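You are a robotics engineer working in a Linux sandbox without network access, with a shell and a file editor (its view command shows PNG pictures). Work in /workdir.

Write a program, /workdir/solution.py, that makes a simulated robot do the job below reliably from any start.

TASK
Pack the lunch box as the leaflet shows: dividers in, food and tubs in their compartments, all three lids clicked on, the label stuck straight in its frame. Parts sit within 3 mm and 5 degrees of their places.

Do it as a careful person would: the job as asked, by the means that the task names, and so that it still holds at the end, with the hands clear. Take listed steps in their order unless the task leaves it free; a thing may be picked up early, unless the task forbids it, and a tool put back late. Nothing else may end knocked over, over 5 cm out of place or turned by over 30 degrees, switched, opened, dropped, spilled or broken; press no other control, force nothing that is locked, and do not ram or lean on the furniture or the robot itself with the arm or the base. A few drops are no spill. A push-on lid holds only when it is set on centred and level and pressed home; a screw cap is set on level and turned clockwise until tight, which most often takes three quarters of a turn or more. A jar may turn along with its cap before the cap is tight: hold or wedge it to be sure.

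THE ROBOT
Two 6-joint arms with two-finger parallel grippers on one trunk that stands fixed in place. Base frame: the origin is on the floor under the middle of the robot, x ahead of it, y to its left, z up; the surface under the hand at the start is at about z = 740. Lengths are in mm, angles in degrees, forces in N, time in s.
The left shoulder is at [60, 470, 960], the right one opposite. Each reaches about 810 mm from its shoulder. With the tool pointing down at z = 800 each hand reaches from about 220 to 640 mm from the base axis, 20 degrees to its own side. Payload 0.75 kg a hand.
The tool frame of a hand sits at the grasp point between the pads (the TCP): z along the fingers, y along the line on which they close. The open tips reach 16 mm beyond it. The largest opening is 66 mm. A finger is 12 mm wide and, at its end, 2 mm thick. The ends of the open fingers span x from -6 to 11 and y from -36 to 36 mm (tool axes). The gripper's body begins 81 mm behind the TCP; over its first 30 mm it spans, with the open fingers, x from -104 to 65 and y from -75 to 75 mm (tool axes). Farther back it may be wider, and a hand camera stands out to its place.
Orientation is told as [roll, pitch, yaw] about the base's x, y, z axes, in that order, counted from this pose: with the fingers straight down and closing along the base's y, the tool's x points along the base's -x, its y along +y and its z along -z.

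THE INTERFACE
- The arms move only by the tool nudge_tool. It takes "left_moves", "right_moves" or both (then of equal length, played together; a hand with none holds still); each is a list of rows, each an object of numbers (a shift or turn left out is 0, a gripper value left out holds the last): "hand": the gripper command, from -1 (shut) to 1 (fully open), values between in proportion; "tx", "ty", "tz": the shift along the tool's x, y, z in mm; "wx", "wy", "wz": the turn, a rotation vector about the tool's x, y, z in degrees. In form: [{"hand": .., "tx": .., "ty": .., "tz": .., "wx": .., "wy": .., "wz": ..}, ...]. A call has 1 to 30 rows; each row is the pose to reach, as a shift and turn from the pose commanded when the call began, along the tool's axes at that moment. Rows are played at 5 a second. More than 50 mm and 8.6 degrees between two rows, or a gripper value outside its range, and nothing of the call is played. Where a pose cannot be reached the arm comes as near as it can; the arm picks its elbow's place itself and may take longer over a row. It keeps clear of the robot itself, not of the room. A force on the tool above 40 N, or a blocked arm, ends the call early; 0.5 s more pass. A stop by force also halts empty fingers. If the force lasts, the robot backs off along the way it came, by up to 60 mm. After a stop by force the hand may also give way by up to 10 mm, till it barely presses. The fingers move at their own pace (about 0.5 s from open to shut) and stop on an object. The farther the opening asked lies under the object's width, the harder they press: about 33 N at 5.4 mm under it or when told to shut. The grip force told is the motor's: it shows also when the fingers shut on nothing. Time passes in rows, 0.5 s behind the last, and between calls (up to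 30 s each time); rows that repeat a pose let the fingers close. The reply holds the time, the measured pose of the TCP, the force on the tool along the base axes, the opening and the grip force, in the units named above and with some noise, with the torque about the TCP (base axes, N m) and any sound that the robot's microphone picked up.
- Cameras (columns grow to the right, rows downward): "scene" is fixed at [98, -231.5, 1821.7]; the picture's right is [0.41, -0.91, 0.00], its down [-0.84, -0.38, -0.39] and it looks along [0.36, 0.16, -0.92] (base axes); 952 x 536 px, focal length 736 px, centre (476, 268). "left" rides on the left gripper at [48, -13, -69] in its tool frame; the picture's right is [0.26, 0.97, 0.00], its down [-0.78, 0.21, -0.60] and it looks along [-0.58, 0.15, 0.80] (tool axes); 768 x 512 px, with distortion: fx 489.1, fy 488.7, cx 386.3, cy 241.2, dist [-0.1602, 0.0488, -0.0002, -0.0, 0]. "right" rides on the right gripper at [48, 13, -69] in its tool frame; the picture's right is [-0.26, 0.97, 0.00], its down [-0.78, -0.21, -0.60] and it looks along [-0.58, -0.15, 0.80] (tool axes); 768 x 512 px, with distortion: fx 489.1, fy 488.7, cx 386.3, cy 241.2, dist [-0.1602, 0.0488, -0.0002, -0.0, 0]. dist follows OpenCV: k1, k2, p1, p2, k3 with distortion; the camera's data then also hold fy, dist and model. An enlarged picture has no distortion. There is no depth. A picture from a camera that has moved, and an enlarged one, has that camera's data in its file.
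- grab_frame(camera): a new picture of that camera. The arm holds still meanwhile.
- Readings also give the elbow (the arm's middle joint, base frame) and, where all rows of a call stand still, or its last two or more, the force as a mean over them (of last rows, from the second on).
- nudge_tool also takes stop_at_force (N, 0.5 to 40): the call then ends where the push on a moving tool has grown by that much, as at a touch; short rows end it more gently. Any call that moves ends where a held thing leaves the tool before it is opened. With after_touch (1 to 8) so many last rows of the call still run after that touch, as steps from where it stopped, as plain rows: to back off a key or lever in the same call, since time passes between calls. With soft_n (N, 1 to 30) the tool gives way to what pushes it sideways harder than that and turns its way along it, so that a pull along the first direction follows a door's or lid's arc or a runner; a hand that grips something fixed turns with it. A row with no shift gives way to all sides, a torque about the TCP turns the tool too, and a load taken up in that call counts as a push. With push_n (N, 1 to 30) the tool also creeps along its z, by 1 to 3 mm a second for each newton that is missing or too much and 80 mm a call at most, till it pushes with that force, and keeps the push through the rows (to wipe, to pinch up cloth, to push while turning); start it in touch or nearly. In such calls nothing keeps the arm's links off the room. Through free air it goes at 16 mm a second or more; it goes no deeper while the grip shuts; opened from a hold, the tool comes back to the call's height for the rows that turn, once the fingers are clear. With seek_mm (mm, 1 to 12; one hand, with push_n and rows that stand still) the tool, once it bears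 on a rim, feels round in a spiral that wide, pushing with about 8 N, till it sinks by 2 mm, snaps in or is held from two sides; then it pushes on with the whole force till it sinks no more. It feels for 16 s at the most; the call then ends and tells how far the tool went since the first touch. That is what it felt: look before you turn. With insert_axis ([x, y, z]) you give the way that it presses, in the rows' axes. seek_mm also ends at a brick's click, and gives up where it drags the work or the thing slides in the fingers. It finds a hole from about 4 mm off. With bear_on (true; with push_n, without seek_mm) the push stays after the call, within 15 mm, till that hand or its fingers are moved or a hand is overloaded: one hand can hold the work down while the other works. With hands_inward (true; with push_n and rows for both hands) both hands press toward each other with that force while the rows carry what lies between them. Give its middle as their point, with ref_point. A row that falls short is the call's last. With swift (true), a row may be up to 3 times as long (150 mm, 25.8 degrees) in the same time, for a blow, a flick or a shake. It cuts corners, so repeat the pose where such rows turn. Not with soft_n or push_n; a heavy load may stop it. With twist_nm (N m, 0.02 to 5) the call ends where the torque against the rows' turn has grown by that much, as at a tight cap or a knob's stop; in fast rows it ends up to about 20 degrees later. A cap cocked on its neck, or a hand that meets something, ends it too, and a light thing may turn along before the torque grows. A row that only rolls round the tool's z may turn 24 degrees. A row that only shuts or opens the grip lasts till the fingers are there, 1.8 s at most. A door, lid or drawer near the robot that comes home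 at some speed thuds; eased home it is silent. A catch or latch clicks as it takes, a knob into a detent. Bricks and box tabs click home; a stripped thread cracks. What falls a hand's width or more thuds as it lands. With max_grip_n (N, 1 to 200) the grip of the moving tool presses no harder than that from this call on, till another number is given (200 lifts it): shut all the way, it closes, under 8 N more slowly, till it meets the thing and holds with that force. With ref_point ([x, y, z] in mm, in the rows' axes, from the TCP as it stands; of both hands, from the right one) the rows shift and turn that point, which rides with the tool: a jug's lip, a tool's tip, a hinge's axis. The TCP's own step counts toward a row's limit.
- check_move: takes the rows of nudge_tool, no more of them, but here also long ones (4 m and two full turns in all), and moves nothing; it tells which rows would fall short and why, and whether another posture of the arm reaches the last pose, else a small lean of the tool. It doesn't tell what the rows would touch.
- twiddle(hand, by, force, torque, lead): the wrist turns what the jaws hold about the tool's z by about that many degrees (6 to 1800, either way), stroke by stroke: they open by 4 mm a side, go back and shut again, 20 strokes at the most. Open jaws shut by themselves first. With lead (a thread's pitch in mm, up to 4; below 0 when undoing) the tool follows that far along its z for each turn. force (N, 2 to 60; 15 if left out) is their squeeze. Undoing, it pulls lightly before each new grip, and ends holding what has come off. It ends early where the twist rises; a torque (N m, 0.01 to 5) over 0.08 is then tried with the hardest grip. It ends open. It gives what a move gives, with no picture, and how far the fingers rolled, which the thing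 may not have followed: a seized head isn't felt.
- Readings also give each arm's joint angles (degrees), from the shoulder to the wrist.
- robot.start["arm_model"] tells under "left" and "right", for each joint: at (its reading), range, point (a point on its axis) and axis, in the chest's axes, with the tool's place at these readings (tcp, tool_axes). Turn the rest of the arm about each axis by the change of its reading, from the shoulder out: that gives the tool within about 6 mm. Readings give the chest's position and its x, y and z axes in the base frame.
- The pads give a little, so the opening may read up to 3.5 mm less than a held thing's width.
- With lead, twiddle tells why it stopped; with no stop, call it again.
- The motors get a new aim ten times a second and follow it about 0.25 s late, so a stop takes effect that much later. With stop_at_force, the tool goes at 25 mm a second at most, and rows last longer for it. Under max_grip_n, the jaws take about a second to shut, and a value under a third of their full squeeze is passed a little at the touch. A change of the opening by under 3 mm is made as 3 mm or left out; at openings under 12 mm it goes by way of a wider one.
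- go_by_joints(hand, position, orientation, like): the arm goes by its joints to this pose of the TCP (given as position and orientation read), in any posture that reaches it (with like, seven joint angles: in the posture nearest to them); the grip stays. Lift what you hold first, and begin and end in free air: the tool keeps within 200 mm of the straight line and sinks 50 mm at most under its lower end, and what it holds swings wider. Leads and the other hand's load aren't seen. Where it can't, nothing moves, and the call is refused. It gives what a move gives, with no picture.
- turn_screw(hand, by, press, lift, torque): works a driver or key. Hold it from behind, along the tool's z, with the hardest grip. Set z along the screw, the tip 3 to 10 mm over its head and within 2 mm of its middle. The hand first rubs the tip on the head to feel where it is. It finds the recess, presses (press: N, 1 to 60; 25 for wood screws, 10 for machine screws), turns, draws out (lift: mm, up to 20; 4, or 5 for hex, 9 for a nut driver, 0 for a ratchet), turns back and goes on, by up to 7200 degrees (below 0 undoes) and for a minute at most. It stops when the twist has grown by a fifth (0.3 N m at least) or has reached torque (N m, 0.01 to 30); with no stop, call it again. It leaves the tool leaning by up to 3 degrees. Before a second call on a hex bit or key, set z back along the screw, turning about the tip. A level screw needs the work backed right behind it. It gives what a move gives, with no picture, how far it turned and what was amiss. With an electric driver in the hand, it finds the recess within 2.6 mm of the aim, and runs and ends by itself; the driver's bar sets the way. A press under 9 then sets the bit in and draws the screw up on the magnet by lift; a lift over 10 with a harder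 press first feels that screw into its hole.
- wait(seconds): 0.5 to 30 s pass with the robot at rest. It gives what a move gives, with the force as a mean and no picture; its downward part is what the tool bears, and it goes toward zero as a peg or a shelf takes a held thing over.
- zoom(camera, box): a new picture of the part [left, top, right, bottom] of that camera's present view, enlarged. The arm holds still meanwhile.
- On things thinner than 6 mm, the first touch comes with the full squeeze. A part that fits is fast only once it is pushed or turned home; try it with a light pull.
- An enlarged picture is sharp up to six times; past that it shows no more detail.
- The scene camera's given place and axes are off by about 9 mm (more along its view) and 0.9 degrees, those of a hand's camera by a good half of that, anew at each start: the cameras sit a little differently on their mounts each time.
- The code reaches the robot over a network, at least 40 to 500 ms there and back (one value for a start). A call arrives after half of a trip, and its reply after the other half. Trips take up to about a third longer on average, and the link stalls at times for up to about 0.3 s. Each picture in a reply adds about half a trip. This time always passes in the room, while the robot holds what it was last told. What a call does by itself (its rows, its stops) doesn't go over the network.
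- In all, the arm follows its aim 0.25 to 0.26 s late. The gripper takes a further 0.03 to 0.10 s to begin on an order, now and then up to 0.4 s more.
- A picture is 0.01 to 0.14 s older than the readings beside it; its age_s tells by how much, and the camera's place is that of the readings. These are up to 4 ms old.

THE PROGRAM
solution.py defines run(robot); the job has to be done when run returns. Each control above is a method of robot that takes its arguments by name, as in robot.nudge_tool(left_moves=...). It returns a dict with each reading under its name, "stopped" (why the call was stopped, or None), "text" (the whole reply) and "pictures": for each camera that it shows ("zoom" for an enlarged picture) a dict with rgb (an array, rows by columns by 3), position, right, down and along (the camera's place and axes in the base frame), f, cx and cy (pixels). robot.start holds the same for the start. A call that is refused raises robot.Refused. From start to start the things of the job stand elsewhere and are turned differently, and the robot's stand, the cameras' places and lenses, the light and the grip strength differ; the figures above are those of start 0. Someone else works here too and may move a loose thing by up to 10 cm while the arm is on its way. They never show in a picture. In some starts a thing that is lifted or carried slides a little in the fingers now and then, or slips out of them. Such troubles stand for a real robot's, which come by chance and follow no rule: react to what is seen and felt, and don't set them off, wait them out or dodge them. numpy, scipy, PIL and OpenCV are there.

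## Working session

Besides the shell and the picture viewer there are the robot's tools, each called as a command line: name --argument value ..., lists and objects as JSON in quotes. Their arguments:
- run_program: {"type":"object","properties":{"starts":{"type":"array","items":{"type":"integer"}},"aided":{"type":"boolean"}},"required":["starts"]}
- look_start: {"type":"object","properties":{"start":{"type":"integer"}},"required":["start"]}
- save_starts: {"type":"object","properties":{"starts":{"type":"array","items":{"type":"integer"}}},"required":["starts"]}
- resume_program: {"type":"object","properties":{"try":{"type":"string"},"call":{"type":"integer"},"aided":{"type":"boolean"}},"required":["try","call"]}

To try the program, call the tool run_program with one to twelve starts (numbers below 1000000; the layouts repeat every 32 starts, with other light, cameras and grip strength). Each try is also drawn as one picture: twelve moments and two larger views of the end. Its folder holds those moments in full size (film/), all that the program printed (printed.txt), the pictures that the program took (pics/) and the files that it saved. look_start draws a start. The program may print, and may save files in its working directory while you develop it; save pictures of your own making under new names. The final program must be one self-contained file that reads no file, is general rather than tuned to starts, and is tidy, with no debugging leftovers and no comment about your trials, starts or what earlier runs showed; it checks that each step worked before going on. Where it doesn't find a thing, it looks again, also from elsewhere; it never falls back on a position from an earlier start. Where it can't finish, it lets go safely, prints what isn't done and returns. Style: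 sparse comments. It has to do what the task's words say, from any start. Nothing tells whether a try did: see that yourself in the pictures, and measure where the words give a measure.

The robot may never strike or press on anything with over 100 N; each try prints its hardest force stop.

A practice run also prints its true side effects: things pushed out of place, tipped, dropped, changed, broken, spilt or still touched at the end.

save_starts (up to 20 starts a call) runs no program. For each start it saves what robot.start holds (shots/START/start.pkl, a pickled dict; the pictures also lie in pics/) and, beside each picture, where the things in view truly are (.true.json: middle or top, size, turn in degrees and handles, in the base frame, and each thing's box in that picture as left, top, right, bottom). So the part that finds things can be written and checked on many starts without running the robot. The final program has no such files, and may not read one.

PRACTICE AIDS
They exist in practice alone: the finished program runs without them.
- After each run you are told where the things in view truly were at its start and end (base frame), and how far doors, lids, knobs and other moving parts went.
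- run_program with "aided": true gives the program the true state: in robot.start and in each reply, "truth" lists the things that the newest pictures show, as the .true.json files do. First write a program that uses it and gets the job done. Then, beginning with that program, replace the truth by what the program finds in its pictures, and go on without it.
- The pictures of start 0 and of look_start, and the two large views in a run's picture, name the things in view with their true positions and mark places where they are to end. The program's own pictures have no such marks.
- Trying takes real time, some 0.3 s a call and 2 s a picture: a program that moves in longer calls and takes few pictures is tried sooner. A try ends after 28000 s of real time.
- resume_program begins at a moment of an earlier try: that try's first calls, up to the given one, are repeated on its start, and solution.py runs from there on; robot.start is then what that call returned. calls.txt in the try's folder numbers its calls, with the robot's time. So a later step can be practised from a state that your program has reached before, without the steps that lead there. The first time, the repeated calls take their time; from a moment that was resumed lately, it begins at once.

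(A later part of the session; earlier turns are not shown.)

```bash
cd /workdir; wc -l src/*; cat src/10_core.py src/20_arm.py
```

```text
   300 src/10_core.py
   255 src/20_arm.py
   226 src/30_calib.py
   303 src/40_things.py
   166 src/50_plan.py
   318 src/60_cell.py
   418 src/70_job.py
   324 src/80_lids.py
  2310 total
"""Packs the lunch box: dividers, food, tubs, three lids and the label."""
import copy
import functools
import itertools

import cv2
import numpy as np
from scipy.ndimage import gaussian_filter1d, map_coordinates, maximum_filter1d

TABLE = 740.0
UP = np.array([0.0, 0.0, 1.0])
DOWNWARD = np.diag([-1.0, 1.0, -1.0])


class Failed(Exception):
    pass


class Stuck(Failed):
    """No hand gets at a thing."""


class Mishap(Failed):
    """A step went wrong in a way that a new look and a new try may mend."""


class OutOfReach(Mishap):
    def __init__(self, arm):
        super().__init__("the %s hand can't reach its place" % arm.side)


def unit(v):
    v = np.asarray(v, float)
    return v / (np.linalg.norm(v, axis=-1, keepdims=True) + 1e-12)


def norm(v):
    return float(np.linalg.norm(v))


def wrap(angle, period=360.0):
    return (angle + period / 2) % period - period / 2


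def rot(vector):
    """Rotation matrix of a rotation vector in degrees."""
    return cv2.Rodrigues(np.radians(np.asarray(vector, float)))[0]


def rotvec(R):
    sine = np.array([R[2, 1] - R[1, 2], R[0, 2] - R[2, 0], R[1, 0] - R[0, 1]]) / 2
    angle = np.arctan2(norm(sine), (np.trace(R) - 1) / 2)
    if angle > 3.0:
        return np.degrees(cv2.Rodrigues(np.ascontiguousarray(R))[0].ravel())
    return np.degrees(angle) * unit(sine)


def rx(angle):
    return rot([angle, 0, 0])


def ry(angle):
    return rot([0, angle, 0])


def rz(angle):
    return rot([0, 0, angle])


def bearing(v):
    return float(np.degrees(np.arctan2(v[1], v[0])))


def heading(angle):
    return np.array([np.cos(np.radians(angle)), np.sin(np.radians(angle)), 0.0])


class Pose:
    def __init__(self, p=(0, 0, 0), R=np.eye(3)):
        self.p, self.R = np.array(p, float), np.array(R, float)

    def __mul__(self, other):
        return Pose(self.p + self.R @ other.p, self.R @ other.R)

    def __call__(self, points):
        return np.asarray(points, float) @ self.R.T + self.p

    def inv(self):
        return Pose(-self.R.T @ self.p, self.R.T)

    def shifted(self, shift):
        return Pose(self.p + shift, self.R)

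    def up(self, height):
        return self.shifted(UP * height)

    def nudged(self, x):
        """Shifted by x[:3] and turned about its own origin by x[3:], in the outer axes."""
        return Pose(self.p + x[:3], rot(x[3:6]) @ self.R)

    def to(self, other):
        return np.r_[other.p - self.p, rotvec(other.R @ self.R.T)]

    def toward(self, other, part):
        return self.nudged(self.to(other) * part)

    @property
    def yaw(self):
        return bearing(self.R[:, 0])

    @property
    def tilt(self):
        return float(np.degrees(np.arccos(np.clip(self.R[2, 2], -1, 1))))


def standing(x, y, z, yaw=0.0):
    return Pose([x, y, z], rz(yaw))


def solve(residual, x, sigma, mean=None, scale=None, rounds=4):
    """Gauss-Newton with a Gaussian prior and, given a scale, Cauchy weights. Returns x and the data's information."""
    x = np.array(x, float)
    mean = np.zeros(len(x)) if mean is None else mean
    prior = 1 / np.asarray(sigma, float) ** 2
    for _ in range(rounds):
        r = residual(x)
        J = np.column_stack([(residual(x + step) - r) / 0.01 for step in 0.01 * np.eye(len(x))])
        dx = np.zeros(len(x))
        for _ in range(1 if scale is None else 4):
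            w = np.ones(len(r)) if scale is None else 1 / (1 + ((r + J @ dx) / scale) ** 2)
            info = J.T @ (J * w[:, None])
            dx = -np.linalg.solve(info + np.diag(prior), J.T @ (w * r) + prior * (x - mean))
        x += dx
        if np.abs(dx).max() < 0.02:
            break
    return x, info


# ---------------------------------------------------------------- pictures

def told_pose(picture):
    u, _, vt = np.linalg.svd(np.array([picture["right"], picture["down"], picture["along"]], float).T)
    return Pose(picture["position"], u @ vt)


class View:
    """A picture with the calibrated pose of its camera."""

    def __init__(self, picture, pose, white=(1, 1, 1)):
        self.pose, self.white = pose, np.array(white, float)
        self.rgb = picture["rgb"].astype(np.float32) / np.float32(white)
        self.f = np.array([picture["f"], picture.get("fy", picture["f"])], float)
        self.centre = np.array([picture["cx"], picture["cy"]], float)
        self.dist = np.array(picture.get("dist", np.zeros(5)), float)
        self.size = np.array(self.rgb.shape[1::-1])
        self.grey = self.rgb.mean(2)
        self.hidden = np.zeros(self.grey.shape, bool)
        self.brightness = self.table_brightness()

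    def table_brightness(self):
        rgb = self.rgb[::4, ::4].reshape(-1, 3)
        level = rgb.mean(1)
        plain = (np.ptp(rgb, axis=1) < 0.15 * level) & (level > 0.5 * np.percentile(level, 85))
        return float(np.percentile(level[plain], 40)) if plain.sum() > 50 else float(np.percentile(level, 70))

    def hide(self, points, margin=3):
        """Marks what a convex body covers."""
        ahead = (points - self.pose.p) @ self.pose.R[:, 2] > 5
        if ahead.sum() > 2:
            hull = cv2.convexHull(np.int32(np.clip(np.round(self.project(points[ahead])), -9000, 9000)))
            cv2.fillConvexPoly(self.hidden.view(np.uint8), hull, 1)
            cv2.polylines(self.hidden.view(np.uint8), [hull], True, 1, int(2 * margin) + 1)

    def warp(self, r2):
        return 1 + r2 * (self.dist[0] + r2 * (self.dist[1] + r2 * self.dist[4]))

    def project(self, points, pose=None):
        pose = pose or self.pose
        local = (np.asarray(points, float) - pose.p) @ pose.R
        xy = local[..., :2] / np.maximum(local[..., 2:], 1.0)
        return xy * self.warp(np.minimum((xy ** 2).sum(-1, keepdims=True), 2.0)) * self.f + self.centre

    def rays(self, uv):
        seen = xy = (np.asarray(uv, float) - self.centre) / self.f
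        for _ in range(10):
            xy = seen / self.warp((xy ** 2).sum(-1, keepdims=True))
        return unit(np.concatenate([xy, np.ones_like(xy[..., :1])], -1) @ self.pose.R.T)

    def on_level(self, uv, z):
        rays = self.rays(uv)
        return self.pose.p + rays * (z - self.pose.p[2]) / np.minimum(rays[..., 2:], -0.05)

    def sample(self, image, uv, outside=np.nan):
        return map_coordinates(image, [uv[..., 1], uv[..., 0]], order=1, cval=outside)

    def shows(self, points, margin=3):
        uv = self.project(points)
        inside = ((uv >= margin) & (uv < self.size - 1 - margin)).all(-1)
        col, row = np.moveaxis(np.clip(np.round(uv), 0, self.size - 1).astype(int), -1, 0)
        return inside & ~self.hidden[row, col]

    def pixels_per_mm(self, point):
        return self.f[0] / max((point - self.pose.p) @ self.pose.R[:, 2], 20.0)

    def ridges(self, width, point, rest=0.0):
        """A copy that shows what is brighter than its ground and, near a point, narrower than this, and a share of the rest."""
        view, size = copy.copy(self), 2 * int(width * self.pixels_per_mm(point) / 2) + 1
        smooth = cv2.GaussianBlur(self.rgb, (0, 0), 0.8) + 10
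        ground = cv2.morphologyEx(smooth, cv2.MORPH_OPEN, cv2.getStructuringElement(cv2.MORPH_ELLIPSE, (size, size)))
        view.rgb, view.brightness = np.log(smooth / ground) + rest * np.log(ground), 0.3
        view.grey = view.rgb.mean(2)
        return view

    def flat(self, image, centre, half, z, step):
        """The image as seen from above on the level z; rows run along x, columns along y."""
        xs, ys = (c + np.arange(-h, h + step / 2, step) for c, h in zip(centre, np.broadcast_to(half, 2)))
        grid = np.stack(np.broadcast_arrays(xs[:, None], ys[None], z), -1)
        blur = step * self.pixels_per_mm(grid[len(xs) // 2, len(ys) // 2]) / 2.5
        if blur > 0.6:
            image = cv2.GaussianBlur(image, (0, 0), blur)
        top = cv2.remap(image, self.project(grid).astype(np.float32), None, cv2.INTER_LINEAR,
                        borderMode=cv2.BORDER_REPLICATE)
        return top, self.shows(grid, 1), grid

    def edges(self, image, outline, reach, least, pose=None):
        """Where the image falls, going outward, within reach pixels of each point of an outline."""
        points, outward, along = outline
        uv = self.project(points, pose)
        tangent = unit(self.project(points + 0.3 * along, pose) - uv)
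        normal = tangent[:, ::-1] * [1, -1]
        normal *= np.where(((self.project(points + 0.3 * outward, pose) - uv) * normal).sum(1) < 0, -1, 1)[:, None]
        offsets = np.arange(-reach - 3, reach + 3.01, 0.5)
        line = uv[:, None] + offsets[None, :, None] * normal[:, None]
        profile = self.sample(image, line)
        unseen = np.isnan(profile) | (self.sample(self.hidden.view(np.uint8), line, 1) > 0)
        fall = -2 * gaussian_filter1d(np.nan_to_num(profile), 1.5, axis=1, order=1)
        unseen = maximum_filter1d(unseen, 11, axis=1)
        fall[unseen] = 0
        peak = (fall > np.roll(fall, 1, 1)) & (fall >= np.roll(fall, -1, 1)) & (np.abs(offsets) <= reach)
        best = np.clip((fall * peak * (1 - 0.5 * (offsets / (reach + 1)) ** 2)).argmax(1), 1, len(offsets) - 2)
        k = np.arange(len(best))
        a, b, c = fall[k, best - 1], fall[k, best], fall[k, best + 1]
        found = peak[k, best] & (b > least) & (a > 0) & (c > 0)
        offset = offsets[best] + np.clip(0.25 * (a - c) / np.minimum(a - 2 * b + c, -1e-9), -0.5, 0.5)
        return found, uv + offset[:, None] * normal, normal, ~unseen[:, len(offsets) // 2]


def segment(start, end, outward, step):
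    start, end = np.array(start, float), np.array(end, float)
    n = max(2, int(norm(end - start) / step) + 1)
    return np.stack([np.linspace(start, end, n), np.tile(outward, (n, 1)), np.tile(unit(end - start), (n, 1))])


def joined(parts):
    return np.concatenate(list(parts), 1)


def rectangle(a, b, z, corner, step):
    return joined([segment([corner - a, s * b, z], [a - corner, s * b, z], [0, s, 0], step) for s in (1, -1)]
                  + [segment([s * a, corner - b, z], [s * a, b - corner, z], [s, 0, 0], step) for s in (1, -1)])


def frame_marks(a, b, z, corner=2, step=2):
    """Both edges of a bright line round a rectangle."""
    inner = rectangle(a - 2.4, b - 2.4, z, corner, step)
    inner[1] *= -1
    return joined([rectangle(a, b, z, corner, step), inner])


def circle(radius, z, n=60):
    outward = np.array([heading(a) for a in np.arange(n) * 360 / n])
    return np.stack([outward * radius + UP * z, outward, np.cross(UP, outward)])


def placed(pose, outline):
    return np.stack([pose(outline[0]), outline[1] @ pose.R.T, outline[2] @ pose.R.T])


def fit_edges(parts, sigma, reaches, x=None, slack=0.6):
    """Fits parameters so that outlines meet the edges in pictures.

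    Each part is (view, image, least step, outline as a function of the parameters). Returns the parameters,
    their information, how many points lie on an edge and how many are in sight.
    """
    x = np.zeros(len(sigma)) if x is None else x
    info, hits, in_sight = np.zeros((len(x), len(x))), 0, 0
    for reach in reaches:
        marks = [view.edges(image, outline(x), reach, least) for view, image, least, outline in parts]
        scale = max(slack, reach / 5)

        def residual(y):
            return np.concatenate([((part[0].project(part[3](y)[0][ok]) - uv[ok]) * normal[ok]).sum(1)
                                   for part, (ok, uv, normal, _) in zip(parts, marks)]) / scale

        in_sight = sum(int(mark[3].sum()) for mark in marks)
        if sum(mark[0].sum() for mark in marks) < 4:
            return x, 0 * info, 0, in_sight
        x, info = solve(residual, x, sigma, scale=1.0, rounds=2)
        hits = int((np.abs(residual(x)) < 2).sum())
    return x, info, hits, in_sight


# ---------------------------------------------------------------- arms

JOINTS = [0, 1, 3, 4, 5, 6]
# Half the play that friction leaves between a joint and its command, in degrees.
PLAY = np.array([0.27, 0.7, 0.48, 0.08, 0.18, 0.38])
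# The joints' stiffness in N m a degree.
STIFFNESS = np.array([0.75, 4.6, 4.0, 0.4, 0.65, 0.3])
READY = np.array([-15.0, -25.0, 113.0, 0.0, 92.0, 0.0])
ASIDE = READY - [40, 0, 0, 0, 0, 0]
OPENING = 66.0


class Arm:
    """One arm. Poses are true ones unless called told; joint angles are as read."""

    def __init__(self, robot, side):
        self.robot, self.side = robot, side
        model = robot.start["arm_model"][side]
        points = np.array(model["point"], float)
        self.sense = 1 if model["axis"][0][2] > 0 else -1
        self.shoulder = points[1] + np.round(robot.start["chest position"])
        self.upper, self.fore = norm(points[3] - points[1]), norm(points[5] - points[3])
        self.hand = norm(model["tcp"] - points[5])
        elbow = points[3] - points[1]
        self.crook = np.degrees(np.arctan2(elbow @ heading(self.sense * model["at"][0]), elbow[2])) - model["at"][1]
        self.limits = np.array(model["range"], float)[JOINTS]
        self.offset = self.calibrated = np.zeros(6)
        self.base = Pose()
        self.snaps = 0
        self.read(robot.start)
        self.command = self.q.copy()
        self.told_mount = self.told(self.q).inv() * told_pose(robot.start["pictures"][side])
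        self.mount = self.told_mount
        self.play = PLAY.copy()
        self.white = np.ones(3)
        self.gap = OPENING

    def told(self, q):
        swing = rz(self.sense * q[0])
        fore = swing @ ry(q[1] + q[2])
        R = fore @ rz(self.sense * q[3]) @ ry(q[4]) @ rz(self.sense * q[5])
        upper = swing @ ry(q[1] + self.crook)
        return Pose(self.shoulder + self.upper * upper[:, 2] + self.fore * fore[:, 2] + self.hand * R[:, 2], R)

    def told_joints(self, pose, near):
        """The joint angles nearest to near, and by how far the wrist stays inside the arm's reach."""
        wrist = pose.p - self.hand * pose.R[:, 2] - self.shoulder
        span = norm(wrist)
        spare = self.upper + self.fore - span
        span = np.clip(span, 50, self.upper + self.fore - 0.01)
        lift = np.degrees(np.arccos((self.upper ** 2 + span ** 2 - self.fore ** 2) / (2 * self.upper * span)))
        bend = np.degrees(np.arccos((span ** 2 - self.upper ** 2 - self.fore ** 2) / (2 * self.upper * self.fore)))
        swing = bearing(wrist)
        shoulder = np.degrees(np.arctan2(norm(wrist[:2]), wrist[2])) - lift - self.crook
        elbow = bend + self.crook
        M = (rz(swing) @ ry(shoulder + elbow)).T @ pose.R
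        options = []
        for s in (1, -1):
            roll = bearing(s * M[:2, 2])
            pitch = s * np.degrees(np.arccos(np.clip(M[2, 2], -1, 1)))
            spin = bearing(((rz(roll) @ ry(pitch)).T @ M)[:, 0])
            options.append(np.array([self.sense * swing, shoulder, elbow, self.sense * roll, pitch, self.sense * spin]))
        return min(options, key=lambda q: abs(wrap(q[3] - near[3]))), spare

    def forward(self, q):
        return self.base * self.told(q + self.offset)

    def joints(self, pose, near=None, spare=8.0, margin=4.0):
        """Joint angles for a pose, or None where it is out of reach."""
        q, left = self.told_joints(self.base.inv() * pose, np.zeros(6) if near is None else near)
        q = q - self.offset
        inside = (q > self.limits[:, 0] + margin) & (q < self.limits[:, 1] - margin)
        return q if left >= spare and inside.all() else None

    def read(self, reply):
        roll, pitch, yaw = reply[self.side + "_orientation"]
        pose = Pose(reply[self.side + "_position"], rz(yaw) @ ry(pitch) @ rx(roll) @ DOWNWARD)
        angles = np.array(reply[self.side + "_joint angles"], float)[JOINTS]
        self.q = self.told_joints(pose, angles)[0] if abs(angles[4]) > 8 else angles
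        self.width = reply[self.side + "_width"]
        self.force = np.array(reply[self.side + "_ft_force"], float)
        self.snaps += "snap" in str(reply.get("heard"))
        self.reply = reply

    @property
    def pose(self):
        return self.forward(self.q)

    def play_at(self, q):
        """The shoulder's friction grows with its load."""
        wrist = self.upper * np.sin(np.radians(q[1] + self.crook)) + self.fore * np.sin(np.radians(q[1] + q[2]))
        return self.play * [1, 0.2 + 0.8 * abs(wrist) / 450, 1, 1, 1, 1]

    def send(self, commands, gap=None, **options):
        """Plays joint commands as rows. Returns whether all were played."""
        if gap is not None:
            self.gap = gap
        steps, last = [], self.command
        for command in commands:
            change = self.told(last).to(self.told(command))
            n = int(max(norm(change[:3]) / 45, norm(change[3:]) / 8)) + 1
            steps += [last + (command - last) * k / n for k in range(1, n + 1)]
            last = command
        over = next((k for k, q in enumerate(steps) if q[4] * self.command[4] < 0), None)
        if over is None:
            return self.play_rows(steps, gap, options)
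        bent = [k for k, q in enumerate(steps) if abs(q[4]) > 8]
        before = max([k for k in bent if k < over], default=-1)
        after = min([k for k in bent if k >= over], default=len(steps) - 1)
        return (self.play_rows(steps[:before + 1], gap, options) and self.flip_wrist(steps[before + 1:after + 1])
                and self.send(steps[after + 1:], gap, **options))

    def flip_wrist(self, steps):
        """Passes the stretched wrist, where rows don't say which way it shall bend."""
        q, pose = steps[-1], self.told(steps[-1])
        M = pose.R @ DOWNWARD
        angles = np.degrees([np.arctan2(M[2, 1], M[2, 2]), -np.arcsin(M[2, 0]), np.arctan2(M[1, 0], M[0, 0])])
        try:
            self.read(self.robot.go_by_joints(hand=self.side, position=pose.p.tolist(), orientation=angles.tolist(),
                                              like=np.insert(q, 2, 0.0).tolist()))
        except self.robot.Refused:
            self.play_rows(steps, None, {})
        done = not self.reply["stopped"] and np.abs(self.q - q).max() < 20
        self.command = q.copy() if done else self.q.copy()
        return done

    def play_rows(self, steps, gap, options):
        for first in range(0, len(steps), 30):
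            base, rows = self.told(self.command).inv(), []
            for command in steps[first:first + 30]:
                step = base * self.told(command)
                row = dict(zip(("tx", "ty", "tz", "wx", "wy", "wz"), map(float, np.r_[step.p, rotvec(step.R)])))
                rows.append(row if gap is None else dict(row, hand=float(np.clip(2 * gap / OPENING - 1, -1, 1))))
            reply = self.robot.nudge_tool(**{self.side + "_moves": rows}, **options)
            self.read(reply)
            if reply["stopped"] or "out of reach" in reply["text"]:
                self.command = self.q.copy()
                return False
            self.command = steps[first:first + 30][-1].copy()
        return True

    def track(self, path, gap=None, free=True, **options):
        """Follows joint angles, leading each joint by its play. In free air the lead is checked against the readings."""
        lead, last, commands = self.command - self.q, self.q, []
        lead = np.clip(lead, -self.play_at(last), self.play_at(last))
        for q in path:
            lead = lead + (np.sign(q - last) * self.play_at(q) - lead) * np.minimum(1, np.abs(q - last) / 0.06)
            commands.append(q + lead)
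            last = q
        start = self.q
        done = self.send(commands, gap, **options)
        if done and free:
            play, lag = self.play_at(self.q), self.command - self.q
            sliding = (np.abs(self.q - start) > 0.1) & (np.abs(lead) > 0.9 * play)
            self.command = self.q + np.where(sliding, (lag + lead) / 2, np.clip(lag, -1.2 * play, 1.2 * play))
        return done

    def line(self, goal, speed=120.0, near=None):
        """Joint angles along a straight line, from here or from the posture near, easing in and out."""
        path, near = [], self.q if near is None else near
        start = self.forward(near)
        change = start.to(goal)
        for part in eased(max(norm(change[:3]) / speed, norm(change[3:]) / (speed / 4))):
            near = self.joints(start.nudged(change * part), near, 0.5 if part > 0.999 else -3.0, 0.0)
            if near is None:
                raise OutOfReach(self)
            path.append(near)
        return path

    def go(self, *goals, speed=120.0, gap=None, **options):
        path = []
        for goal in goals:
            path += self.line(goal, speed, path[-1] if path else None)
        return self.track(path, gap, **options)

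    def arc(self, start, end, lift=0.0):
        """Joint angles along a way by the joints, on which the shoulder lifts by some degrees."""
        seconds = max(norm(self.forward(start).p - self.forward(end).p) / 200, np.abs(end - start).max() / 38, lift / 8)
        hump = lift * np.array([0, -1, 0, 0, 1, 0])
        return [start + (end - start) * part + hump * np.sin(np.pi * min(part, 1)) ** 0.6 for part in eased(seconds)]

    def swing(self, q, gap=None):
        return self.track(self.arc(self.q, q), gap)

    def settle(self, goal, within=0.8, point=(0, 0, 0), height=1.2, turn=0.8, patience=10):
        """Corrects in free air until a point of the tool is where the goal has it; the demands ease with each try.

        Joints that have arrived are left in the middle of their play, where they keep still.
        """
        target = self.joints(goal, self.q, 0.5, 0.0)
        if target is None:
            raise OutOfReach(self)
        stuck = np.zeros(6)
        for k in range(patience + 9):
            start, play, at = self.q, self.play_at(self.q), self.pose(point)
            error, slack = goal(point) - at, 1 + 0.07 * k + 0.2 * max(0, k - patience)
            if max(norm(error[:2]) / within, abs(error[2]) / height, norm(self.pose.to(goal)[3:]) / turn) <= slack:
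                return
            J = np.column_stack([(self.forward(start + step)(point) - at) / 0.01 for step in 0.01 * np.eye(6)])
            miss = target - start
            miss[3:] *= np.abs(miss[3:]) > 0.6 * turn
            rest = error - J @ miss
            miss[:3] += np.linalg.solve(J[:, :3].T @ J[:, :3] + 2 * np.eye(3), J[:, :3].T @ rest)
            effect = np.linalg.norm(J * np.array([1 / within, 1 / within, 1 / height])[:, None], axis=0)
            sense = np.sign(miss) * (np.abs(miss) * np.maximum(effect, 1 / turn) > 0.4)
            lead = np.maximum(sense * (self.command - start) + 0.25 * play * (stuck == sense), 0.6 * play)
            if not self.send([start + 0.8 * miss * np.abs(sense) + sense * np.minimum(lead, 2.2 * play)]):
                raise Mishap("the %s hand was stopped" % self.side)
            stuck = sense * (sense * (self.q - start) < 0.3 * np.abs(miss))

    def pressing(self, q, point, force):
        """The command under which a point of the tool, held up in the posture q, pushes straight down with this force."""
        lever = np.array([self.forward(q)(point)[2] - self.forward(q + step)(point)[2] for step in 0.01 * np.eye(6)])
        lever = np.degrees(lever / 0.01) / 1000
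        return q + force * lever / STIFFNESS + self.play_at(q) * np.clip(lever / 0.03, -1, 1)

    def feel_play(self):
        """Measures the joints' play by moving them to and fro."""
        home, lags = self.command.copy(), []
        for sense in (1, -1, 1):
            goal = home + sense * 2.0 * np.array([1, -1, 1, 1, -1, 1])
            self.send([self.command + (goal - self.command) * part for part in np.linspace(0.1, 1, 10)])
            lags.append(self.command - self.q)
        first = (lags[0] + lags[2]) / 2
        felt = np.abs(first - lags[1]) / 2 / (self.play_at(self.q) / self.play)
        self.play = np.clip(0.7 * felt + 0.3 * PLAY, 0.5 * PLAY, 1.8 * PLAY)
        self.command = self.command - (first + lags[1]) / 2

    def set_gap(self, gap, force=200.0, slack=True):
        """Opens or shuts the fingers. Unless its joints go slack first, the arm creeps on toward its command."""
        if slack:
            self.relax()
        self.send([self.command], gap, max_grip_n=force)
        return self.width

    def relax(self):
        self.send([self.q.copy()])

    def picture(self):
        picture = self.robot.grab_frame(camera=self.side)["pictures"][self.side]
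        if abs(self.q[4]) > 8:
            self.q = self.told_joints(told_pose(picture) * self.told_mount.inv(), self.q)[0]
        return picture


def eased(seconds):
    """Parts of a way, one a row, for a move that would take this long at its top speed."""
    if seconds <= 0.2:
        return np.array([1.0]) if seconds < 0.05 else np.array([0.7, 1.0])
    ramp = [0.3, 0.65] if seconds > 0.6 else [0.5]
    tail = [0.7, 0.42, 0.2, 0.07] if seconds > 0.6 else [0.5, 0.15]
    steps = np.array(ramp + [1.0] * max(0, int(np.ceil(5 * seconds - sum(ramp) - sum(tail)))) + tail)
    return np.cumsum(steps) / steps.sum()
```

```bash
cd /workdir; cat src/70_job.py
```

```text
# ---------------------------------------------------------------- pick and place

SKIRT = 8.5
SMALL = (CROQUETTE, RIB, BITE, ROLL, RADISH, SAUCE, TUB_LID, CAPPED_TUB)
SLIDING = np.array([3.0, 0.7, 2.0, 0.5, 3.0, 2.0])


def holds(arm, kind):
    return arm.gap == 0 and arm.width > max(0.5, kind.width - 8)


class Packer(Cell):
    def lookout(self, arm, tool, thing, gap):
        """A pose close above a grasp from which the hand's camera sees the thing."""
        points, solids = hand_points(gap), self.solids()
        for height in range(80 if thing.kind is BIG_LID else int(thing.kind.height - thing.kind.hold) + 22, 130, 6):
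            for pose in (tool * Pose([14, 0, height / tool.R[2, 2]]), tool * Pose([0, 0, height / tool.R[2, 2]])):
                if clearance([pose], points, solids)[0] > 11 and arm.joints(pose, None, 2, 2) is not None:
                    return pose
        return tool.up(CARRY - TABLE)

    def spot(self, arm, thing):
        """Corrects a loose thing's pose by the hand's camera; for a thing in the box, the arm's."""
        kind, before = thing.kind, thing.pose
        if thing.box and kind is not BIG_LID:
            self.trimmed_glance(arm)
            return
        view = self.glance(arm)
        if isinstance(kind, Divider):
            pose, fitting, visible = fit_pose(kind, thing.pose, [view], LYING * [0, 1, 1, 1, 1, 0.3] + 0.01, 6.0)
            seen = fitting > 0.6 and visible > 0.06
            thing.put(pose, thing.box)
        elif kind is TUB_LID:
            seen = kind.traced(view, before)
            thing.put(seen or before)
        else:
            seen = self.resight(view, thing, 9, 0)
        if not seen:
            thing.put(before)
            # A thing that the scene camera has twice put in the same place is there.
            if not (thing.last and norm(thing.last.p - before.p) < 3):
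                thing.lose()
                raise Mishap("the %s isn't where it was" % kind.name)
        dbg("   spot", before.to(thing.pose)[[0, 1, 5]])

    def hide_others(self, view, thing):
        for solid in walls(self.box.pose, *BOX, 3):
            if (view.pose.p - solid.pose.p) @ unit((solid.pose.p - self.box.pose.p) * [1, 1, 0]) > 0:
                view.hide(solid.corners(), 2)
        for other in self.things:
            if other.box and other is not thing and other.seat.p[2] + other.kind.height > thing.seat.p[2] + 10:
                view.hide(other.pose(other.kind.hull), 1.2 * view.pixels_per_mm(other.pose.p))

    def take(self, thing, plan):
        """Returns the thing's pose in tool axes."""
        arm, kind = plan.arm, thing.kind
        wide = max(plan.gap, 36 * (kind in (LONG, SHORT)))
        self.travel(arm, self.lookout(arm, thing.pose * plan.taking, thing, wide), gap=wide)
        self.spot(arm, thing)
        if wide > plan.gap:
            arm.set_gap(plan.gap)
        tool = thing.pose * plan.taking
        height = max(kind.height - kind.hold + 12, min(arm.pose.p[2] - tool.p[2], 45))
        above = tool * Pose([0, 0, height / tool.R[2, 2]])
        above = above if arm.joints(above, arm.q, 2, 2) is not None else tool.up(height)
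        arm.go(above, speed=70)
        if plan.gap - grip_width(kind) < 12:
            arm.settle(above, 1.0, PAD, 2.5, 1.5)
        self.lower(arm, tool, 14 if thing.box else 45)
        # Rounded food that is gripped too high is squeezed out of the fingers.
        aim, tall = tool.up(-0.8 * (kind.rough > 1.5)), kind.height > 35
        arm.settle(aim, 1.0 if thing.box else 2.2 if tall else 1.5, PAD, 2.5 if tall else 1.5, 1.2, 3)
        width = arm.set_gap(0, kind.squeeze)
        dbg("   grip", tool.to(arm.pose), "width %.1f force %.1f" % (width, arm.reply[arm.side + "_finger_force"]))
        if abs(width - kind.width) > 4.5 or width < 0.8:
            arm.set_gap(plan.gap)
            raise Mishap("the fingers missed the %s" % kind.name)
        held, ideal = arm.pose.inv() * thing.pose, plan.hanging.inv()
        ideal.p[[0, 2]] += (held(plan.taking(PAD)) - ideal(plan.taking(PAD)))[[0, 2]]
        return ideal

    def lower(self, arm, goal, step, lag=4.5):
        """Goes down in steps, so that whatever is in the way is only touched lightly."""
        way = arm.pose.p - goal.p
        way = way if norm(way[:2]) > 3.5 else UP * way[2]
        count = max(1, int(np.ceil((way[2] - 2) / step)))
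        for left in range(count - 1, -1, -1):
            stage = goal.shifted(way * left / count)
            done = arm.go(stage, speed=45)
            dbg("      lower", stage.to(arm.pose), arm.force)
            if not done or arm.pose.p[2] - stage.p[2] > lag:
                raise Mishap("the %s hand met something on its way down" % arm.side)

    def withdraw(self, arm):
        """Draws the open fingers back along their own length."""
        back = arm.pose * Pose([0, 0, -26])
        if arm.pose.p[2] < CARRY + 10 and arm.pose.R[2, 2] > -0.995 and arm.joints(back, arm.q, 2, 2) is not None:
            arm.go(back, speed=50)

    def in_hand(self, arm, thing, held, views):
        if thing.kind in (LONG, SHORT):
            return self.pivoted(arm, thing.kind, held, views)
        sigma = SLIDING / thing.kind.rough ** np.array([0, 1, 0.5, 1, 1, 2])
        pose, fitting, visible = fit_pose(thing.kind.boxed, arm.pose * held, views, sigma, 7.0, arm.pose * Pose(PAD))
        dbg("   in hand", held.to(arm.pose.inv() * pose), "fit %.2f vis %.2f" % (fitting, visible), pose.p, "%.1f %.1f" % (pose.yaw, pose.tilt), truth_of("", pose.p))
        return arm.pose.inv() * pose if fitting > 0.35 and visible > 0.15 else held

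    def pivoted(self, arm, kind, held, views):
        """Seen nearly edge-on, a divider shows no more than how far it has turned between the pads."""
        def turned_by(angle):
            return Pose(PAD, ry(angle)) * Pose(-PAD) * held

        fits = [fit_pose(kind, arm.pose * turned_by(angle), views, [1.5, 0.6, 1.5, 0.5, 4, 0.7], 3.0, arm.pose * Pose(PAD))
                for angle in (0, -5, 5, -10, 10, -15, 15, -20, 20)]
        pose, fitting, visible = max(fits, key=lambda fit: fit[1] * fit[2])
        angle = held.to(arm.pose.inv() * pose)[4]
        dbg("   pivoted %.1f fit %.2f vis %.2f" % (angle, fitting, visible), truth_of("", pose.p))
        if fitting < 0.7 or visible < 0.15 or abs(angle) < 3:
            return held
        # An end that stands very high has lain on the wall, so it reaches farther than was thought.
        return turned_by(angle) * Pose([4 * np.sign(pose.R[2, 0]) * (abs(angle) > 8), 0, 0])

    def tool_for(self, kind, goal, held, plan):
        """The tool's pose that brings the held thing to its goal; round and soft things aren't set level anew."""
        tool = goal * held.inv()
        if kind.round or kind.rough > 1:
            R = (goal * plan.hanging).R
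            R = R if kind.round else rz(goal.yaw - Pose(R=R @ held.R).yaw) @ R
            middle = UP * kind.height / 2
            # Let go from leaning fingers, a thing slides a little down the lower one.
            tool = Pose(goal(middle) - R @ held(middle) - 2.4 * R[2, 1] * R[:, 1] * [1, 1, 0], R)
        return tool

    def carry(self, thing, plan, held, seat):
        """Brings a gripped thing above its seat in the box or, with no seat, its spot on the table. Returns goal and held."""
        arm, kind = plan.arm, thing.kind
        goal = self.box.pose * seat if seat else plan.end
        tool = self.tool_for(kind, goal, held, plan)
        change = arm.pose.to(tool)
        if seat and norm(change[:3]) < 15 and norm(change[3:]) < 14 and kind not in (LONG, SHORT, TUB_LID, BIG_LID):
            arm.go(arm.pose.up(3), tool.up(3), speed=20)
            return goal, held
        level = CARRY + 25 * (kind is BIG_LID)
        above = tool.up(level - goal.p[2] if seat else 25)
        self.travel(arm, above, thing, held, level=level)
        if not holds(arm, kind):
            raise Mishap("the %s slipped out" % kind.name)
        if not seat:
            return goal, held
        views = [self.box_view()]
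        # Under the big lid the rim shows too poorly for more than a check.
        if not self.resight_box(views[0], 12, 4, 0.55 if kind is BIG_LID else 0.78):
            self.track_box()
        if norm((self.box.pose * seat).p - goal.p) > 12:
            raise Mishap("the box has moved")
        if norm(arm.pose.p - above.p) > 40:
            self.travel(arm, above, thing, held, level=level)
            views = [self.box_view()]
        if kind is BIG_LID:
            views.append(self.glance(arm))
        elif kind in (LONG, SHORT):
            views.append(self.trimmed_glance(arm, (arm.pose * held)(kind.hull)))
        else:
            views = [self.trimmed_glance(arm, (arm.pose * held)(kind.hull))]
            for other in self.things:
                if other.box and kind.marks is None:
                    views[0].hide(other.pose(other.kind.hull))
        return self.box.pose * seat, self.in_hand(arm, thing, held, views)

    def set_down(self, thing, plan, goal, held, boxed):
        arm, kind = plan.arm, thing.kind
        tool = self.tool_for(kind, goal, held, plan)
        middle = held(UP * kind.height / 2)
        if kind is BIG_LID and boxed:
            self.hook_on(arm, goal, held)
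            arm.set_gap(24)
            return thing.put(goal, self.box)
        if kind in (LONG, SHORT):
            self.slot_in(arm, kind, goal, held)
        elif boxed and kind is TUB_LID:
            arm.go(tool.up(9), speed=50)
            arm.settle(tool.up(9), 0.5, middle, 1.2, 1.0)
        elif boxed and arm.pose.p[2] > tool.p[2] + 15:
            entry = tool.up(TABLE + BOX[2] + 3 - goal.p[2])
            arm.go(entry, speed=50)
            arm.settle(entry, 1.2, middle, 2.0, 1.2)
        if kind not in (LONG, SHORT):
            self.lower(arm, tool.up(1.5), 16 if boxed else 30)
            arm.settle(tool.up(1.5), 0.7 if boxed else 2.5, middle, 1.2, 1.2, 6)
        dbg("   release", tool.to(arm.pose), arm.force)
        if not holds(arm, kind):
            raise Mishap("the %s slipped out" % kind.name)
        gap = self.room_to_open(arm, thing, goal.p[2] if kind is not TUB_LID else TABLE)
        if arm.set_gap(gap) < gap - 1.5:
            # Fingers that are wedged between the walls would drag the box along.
            arm.set_gap(arm.width)
        self.withdraw(arm)
        thing.put(goal, self.box if boxed else None)

    def slot_in(self, arm, kind, goal, held):
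        """Dips one end of a divider between its guides, sets it against that wall, and then lets the other end in."""
        def tool(end, shift, first, second):
            slope = np.degrees(np.arcsin((second - first) / (2 * kind.half[0])))
            return goal * Pose([end * shift, 0, BOX[2] - FLOOR + (first + second) / 2], ry(end * slope)) * held.inv()

        def spare(end):
            q = arm.joints(tool(end, 5, -10, 9), arm.q, 0.5, 0.0)
            return -np.inf if q is None else min(np.abs(q - arm.limits.T).min(), abs(q[4]))

        end = max((1, -1), key=spare)
        arm.go(tool(end, -5, 7, 26), speed=50)
        arm.settle(tool(end, -5, 7, 26), 1.0, held([end * kind.half[0], 0, 0]), 2.0, 0.5, 6)
        for stage in ((-5, -10, 9), (4.5, -10, 9), (5, -11, -11)):
            arm.go(tool(end, *stage), speed=20, free=False)
            dbg("      slot", end, tool(end, *stage).to(arm.pose), arm.force)
        seated = (goal * Pose([end * 3, 0, 0]) * held.inv())
        self.lower(arm, seated, 18, 7.5)
        arm.go(seated.up(-5), speed=20, free=False)

    def hook_on(self, arm, goal, held):
        """Hangs one corner of the big lid over the box, draws it against the walls and then lets the rest down."""
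        far = -np.sign(held.inv().p[0])
        side = -np.sign(goal.inv()(arm.shoulder)[1])
        outward = np.array([far, side, 0.0])
        corner = outward * BOX + UP * SKIRT

        def tool(shift, height, lean):
            lid = goal * Pose(corner + shift * outward + height * UP, rot(lean * np.array([-5 * side, 3.5 * far, 0])))
            return lid * Pose(-corner) * held.inv()

        arm.go(tool(3, SKIRT + 5, 1), speed=40)
        arm.settle(tool(3, SKIRT + 5, 1), 1.2, held(corner), 1.5, 0.6)
        for stage in (tool(3, 1.5, 1), tool(-2.5, 1.5, 1), tool(-2.5, 0.5, 0.4), tool(-2, -1.5, 0)):
            arm.go(stage, speed=14, free=False)
            dbg("      hook", stage.to(arm.pose), arm.force, truth_of("cream"))

    def room_to_open(self, arm, thing, floor):
        """The opening that leaves the fingers about as far from other things as from the one they let go."""
        solids = self.solids(thing) + [Solid(standing(0, 0, 0), 2000, 2000, floor - 1)]
        for play in (9, 7, 5.5, 4.5, 3.5):
            gap = min(OPENING, arm.width + 2 * play)
            if clearance([arm.pose], hand_points(round(gap)), solids)[0] > play / 2 - 1:
                break
        return gap

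    def free_room(self):
        """Points of the table and the tray, and how far each is from anything that isn't a known loose thing."""
        centre, half = (440, 50), (250, 370)
        view = self.scene(centre, half)
        top, seen, grid = view.flat(view.rgb, centre, half, TABLE, 2.0)
        level = top.mean(2)
        plain = seen & (np.ptp(top, axis=2) < 0.14 * level) & (np.abs(np.log(level / cv2.medianBlur(level, 5))) < 0.05)
        plain &= np.abs(np.log(level / view.brightness)) < 0.35
        for thing in self.things:
            if thing.pose and thing.kind in SMALL:
                plain |= solid_of(thing.kind, thing.pose).distance(grid + 15 * UP) < 22
        plain[:3] = plain[-3:] = plain[:, :3] = plain[:, -3:] = False
        room = 2.0 * cv2.distanceTransform(cv2.medianBlur(plain.view(np.uint8), 3), cv2.DIST_L2, 5)
        return grid, np.minimum(room, solid_of(LUNCH_BOX, self.box.pose).distance(grid + 15 * UP))

    def relay(self, thing, goal, solids, ground, aside):
        """The cost of going by way of a free spot, and the plan to that spot."""
        kind, (grid, room), best = thing.kind, ground, (np.inf, None)
        for solid in solids:
            room = np.minimum(room, solid.distance(grid + 8 * UP))
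        reach = np.array([np.linalg.norm((grid - arm.shoulder)[..., :2], axis=-1) for arm in self.arms])
        distances = [norm((thing.pose.p - arm.shoulder)[:2]) for arm in self.arms]
        # The best spots are in easy reach of both hands; a far thing may first have to be drawn nearer to one.
        wishes = [(np.abs(reach.max(0) - 560), False)] * 6
        if min(distances) > 640 or aside:
            wishes += [(np.abs(reach[np.argmin(distances)] - 580), True)] * 4
        barred = (room < kind.half[1] + 7) | (np.linalg.norm(grid - thing.pose.p, axis=-1) < 100 * aside)
        cramped = 3 * np.maximum(kind.half[0] + 30 - room, 0) + 1e4 * barred
        for unease, roundabout in wishes:
            index = np.unravel_index((unease + cramped).argmin(), room.shape)
            if cramped[index] >= 1e4 or best[0] < 8:
                break
            for yaw in (0,) if kind.round else range(0, 180, 30):
                spot = standing(*grid[index][:2], self.floor_at(grid[index]), yaw)
                if Solid(spot, *kind.half, 10, kind.corner).distance(grid[room < 1] + 5 * UP).min(initial=9) < 6:
                    continue
                second = best_plan(self.arms, kind, spot, goal, solids, self.leaflet)
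                rest = second.cost if second else 14 if roundabout and (aside or unease[index] < 40) else np.inf
                first = rest < best[0] and best_plan(self.arms, kind, thing.pose, spot, solids, self.leaflet)
                if first and first.cost + rest < best[0]:
                    best = (first.cost + rest, first)
            cramped[np.linalg.norm(grid - grid[index], axis=-1) < 30] = 2e4
        return best

    def choose(self, thing, aside, ground, without=None):
        """The plan for a thing's next move, what it costs with what must follow, and whether it ends in the box."""
        kind, goal, solids = thing.kind, self.box.pose * thing.place, self.solids(thing, without)
        plan = not aside and best_plan(self.arms, kind, thing.pose, goal, solids, self.leaflet,
                                       (4, 2.5, 1) if thing.box and kind is not BIG_LID else (7, 4.5),
                                       (lambda arm, q: 10 * self.covering(arm, q)) if kind is BIG_LID else None)
        cost = plan.cost if plan else np.inf
        if kind in SMALL and (not plan or cost > 12 and not thing.box):
            detour, first = self.relay(thing, goal, solids, ground(), aside)
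            if detour + 6 < cost:
                return first, detour, False
        return plan, cost, True

    def in_the_way(self, thing, ground, most):
        """A neighbour, or something between the hands, without which a thing could be moved for less than most."""
        def distance(other):
            return min(norm(other.pose.p - thing.pose.p), 50 + norm(other.pose.p[:2] - [440, 0]) + 100 * bool(other.box))

        others = [other for other in self.things if other is not thing and other.pose and other.kind in SMALL]
        options = [(self.choose(thing, False, ground, other)[1], k, other)
                   for k, other in enumerate(sorted(others, key=distance)[:4])]
        return next((other for cost, _, other in sorted(options) if cost < most and self.choose(other, True, ground)[0]), None)

    def move(self, thing, aside=False):
        """One pick and place toward the thing's place, or to a spot aside. Returns whether it went to its place."""
        kind, ground = thing.kind, functools.lru_cache(self.free_room)
        plan, cost, boxed = self.choose(thing, aside, ground)
        neighbour = cost > 30 and not aside and self.in_the_way(thing, ground, cost - 14)
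        if neighbour:
            self.fetch(neighbour, aside=True)
            return False
        if not plan:
            raise Stuck("the %s can't be brought to its place" % kind.name)
        dbg(thing.kind.name, plan.arm.side, "boxed" if boxed else "relay", "cost %.1f lean %.0f" % (plan.cost, 180 - plan.taking.tilt), plan.end.p, plan.arm.joints(thing.pose * plan.taking), plan.arm.joints(plan.end * plan.hanging))
        held = self.take(thing, plan)
        boxed = self.deliver(thing, plan, held, boxed)
        self.park(plan.arm)
        return boxed

    def deliver(self, thing, plan, held, boxed):
        """Carries a gripped thing to the end of its plan; if it won't go there, back to where it came from."""
        arm, kind, seat = plan.arm, thing.kind, self.box.pose.inv() * plan.end if boxed else None
        origin, back = (thing.pose, thing.box and thing.seat), False
        thing.lose()
        for attempt in range(6):
            try:
                goal, held = self.carry(thing, plan, held, seat)
                self.set_down(thing, plan, goal, held, bool(seat))
                return boxed and not back
            except Mishap as mishap:
                dbg("   mishap", mishap)
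                if not holds(arm, kind):
                    thing.lose((arm.pose * held).p)
                    if seat and norm((self.box.pose * seat).p - thing.last.p) < 25 and kind not in (LONG, SHORT):
                        thing.put(self.box.pose * seat, self.box)
                    raise
                if (attempt > 2 or isinstance(mishap, OutOfReach)) and kind not in (LONG, SHORT):
                    (plan.end, seat), back = origin, True
        raise Failed("the %s doesn't go into its place" % kind.name)

    def fetch(self, thing, aside=False):
        """Goes on until a thing has been set down at its place, or aside."""
        spotted = False
        while True:
            checkpoint(self)
            thing.tries += 1
            if thing.tries > 12:
                raise Failed("the %s isn't in its place" % thing.kind.name)
            try:
                if not thing.pose:
                    self.find(thing)
                if not thing.box and not spotted:
                    self.update(thing)
                spotted = False
                if self.move(thing, aside) or aside and not thing.box:
                    return
            except Mishap as mishap:
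                dbg("   mishap", mishap)
                spotted = isinstance(mishap, OutOfReach)
                for arm in self.arms:
                    if arm.gap:
                        self.withdraw(arm)
                    self.park(arm)
                self.inspect()
                if not aside and thing.miss()[0] < 2.3 and thing.miss()[1] < 4:
                    return

    def inspect(self):
        """Measures where the things in the box lie."""
        view = self.track_box()
        blocked = view.hidden.copy()
        for thing in self.things:
            view.hidden = blocked.copy()
            if thing.slotted:
                pose, fitting, _ = fit_pose(thing.kind, self.box.pose * thing.place, [view], LYING * [0, 0.1, 1, 1, 1, 0.01] + 0.01, 1.5)
                thing.put(pose if fitting > 0.7 else thing.pose, self.box)
                dbg("   lies", thing.kind.name, "%.2f" % fitting, thing.place.to(thing.seat)[[0, 1]], true_seat(thing))
            elif thing.box:
                self.hide_others(view, thing)
                seen = self.resight(view, thing, 8, 2 if thing.kind.half[0] > 50 else 12)
                dbg("   lies", thing.kind.name, seen, thing.place.to(thing.seat)[[0, 1]], "%.1f" % wrap(thing.seat.yaw - thing.place.yaw, 180), true_seat(thing))
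                if not seen and self.shown(view, thing):
                    thing.lose()

    def shown(self, view, thing):
        return view.shows(thing.pose(thing.look.outline(thing.pose, view.pose.p)[0])).mean() > 0.4

    def pack(self, things):
        """Moves the things in their order until all lie in their places."""
        while True:
            amiss = [thing for thing in things if max(thing.miss()[0], 0.62 * thing.miss()[1]) > thing.limit]
            for thing in things:
                thing.limit = thing.limit if thing in amiss else max(thing.limit, 2.55)
            if not amiss:
                return
            thing, middle_bite = amiss[0], self.of_kind(BITE)[-1]
            thing.placings += bool(thing.box)
            thing.limit = 2.0 + 0.25 * thing.placings
            try:
                if thing.kind is BITE and thing is not middle_bite and middle_bite.box:
                    self.fetch(middle_bite, aside=True)
                self.fetch(thing)
            except Stuck:
                if thing.miss()[0] > 10 or thing.miss()[1] > 16:
                    raise
                thing.limit = 10
            self.inspect()
```

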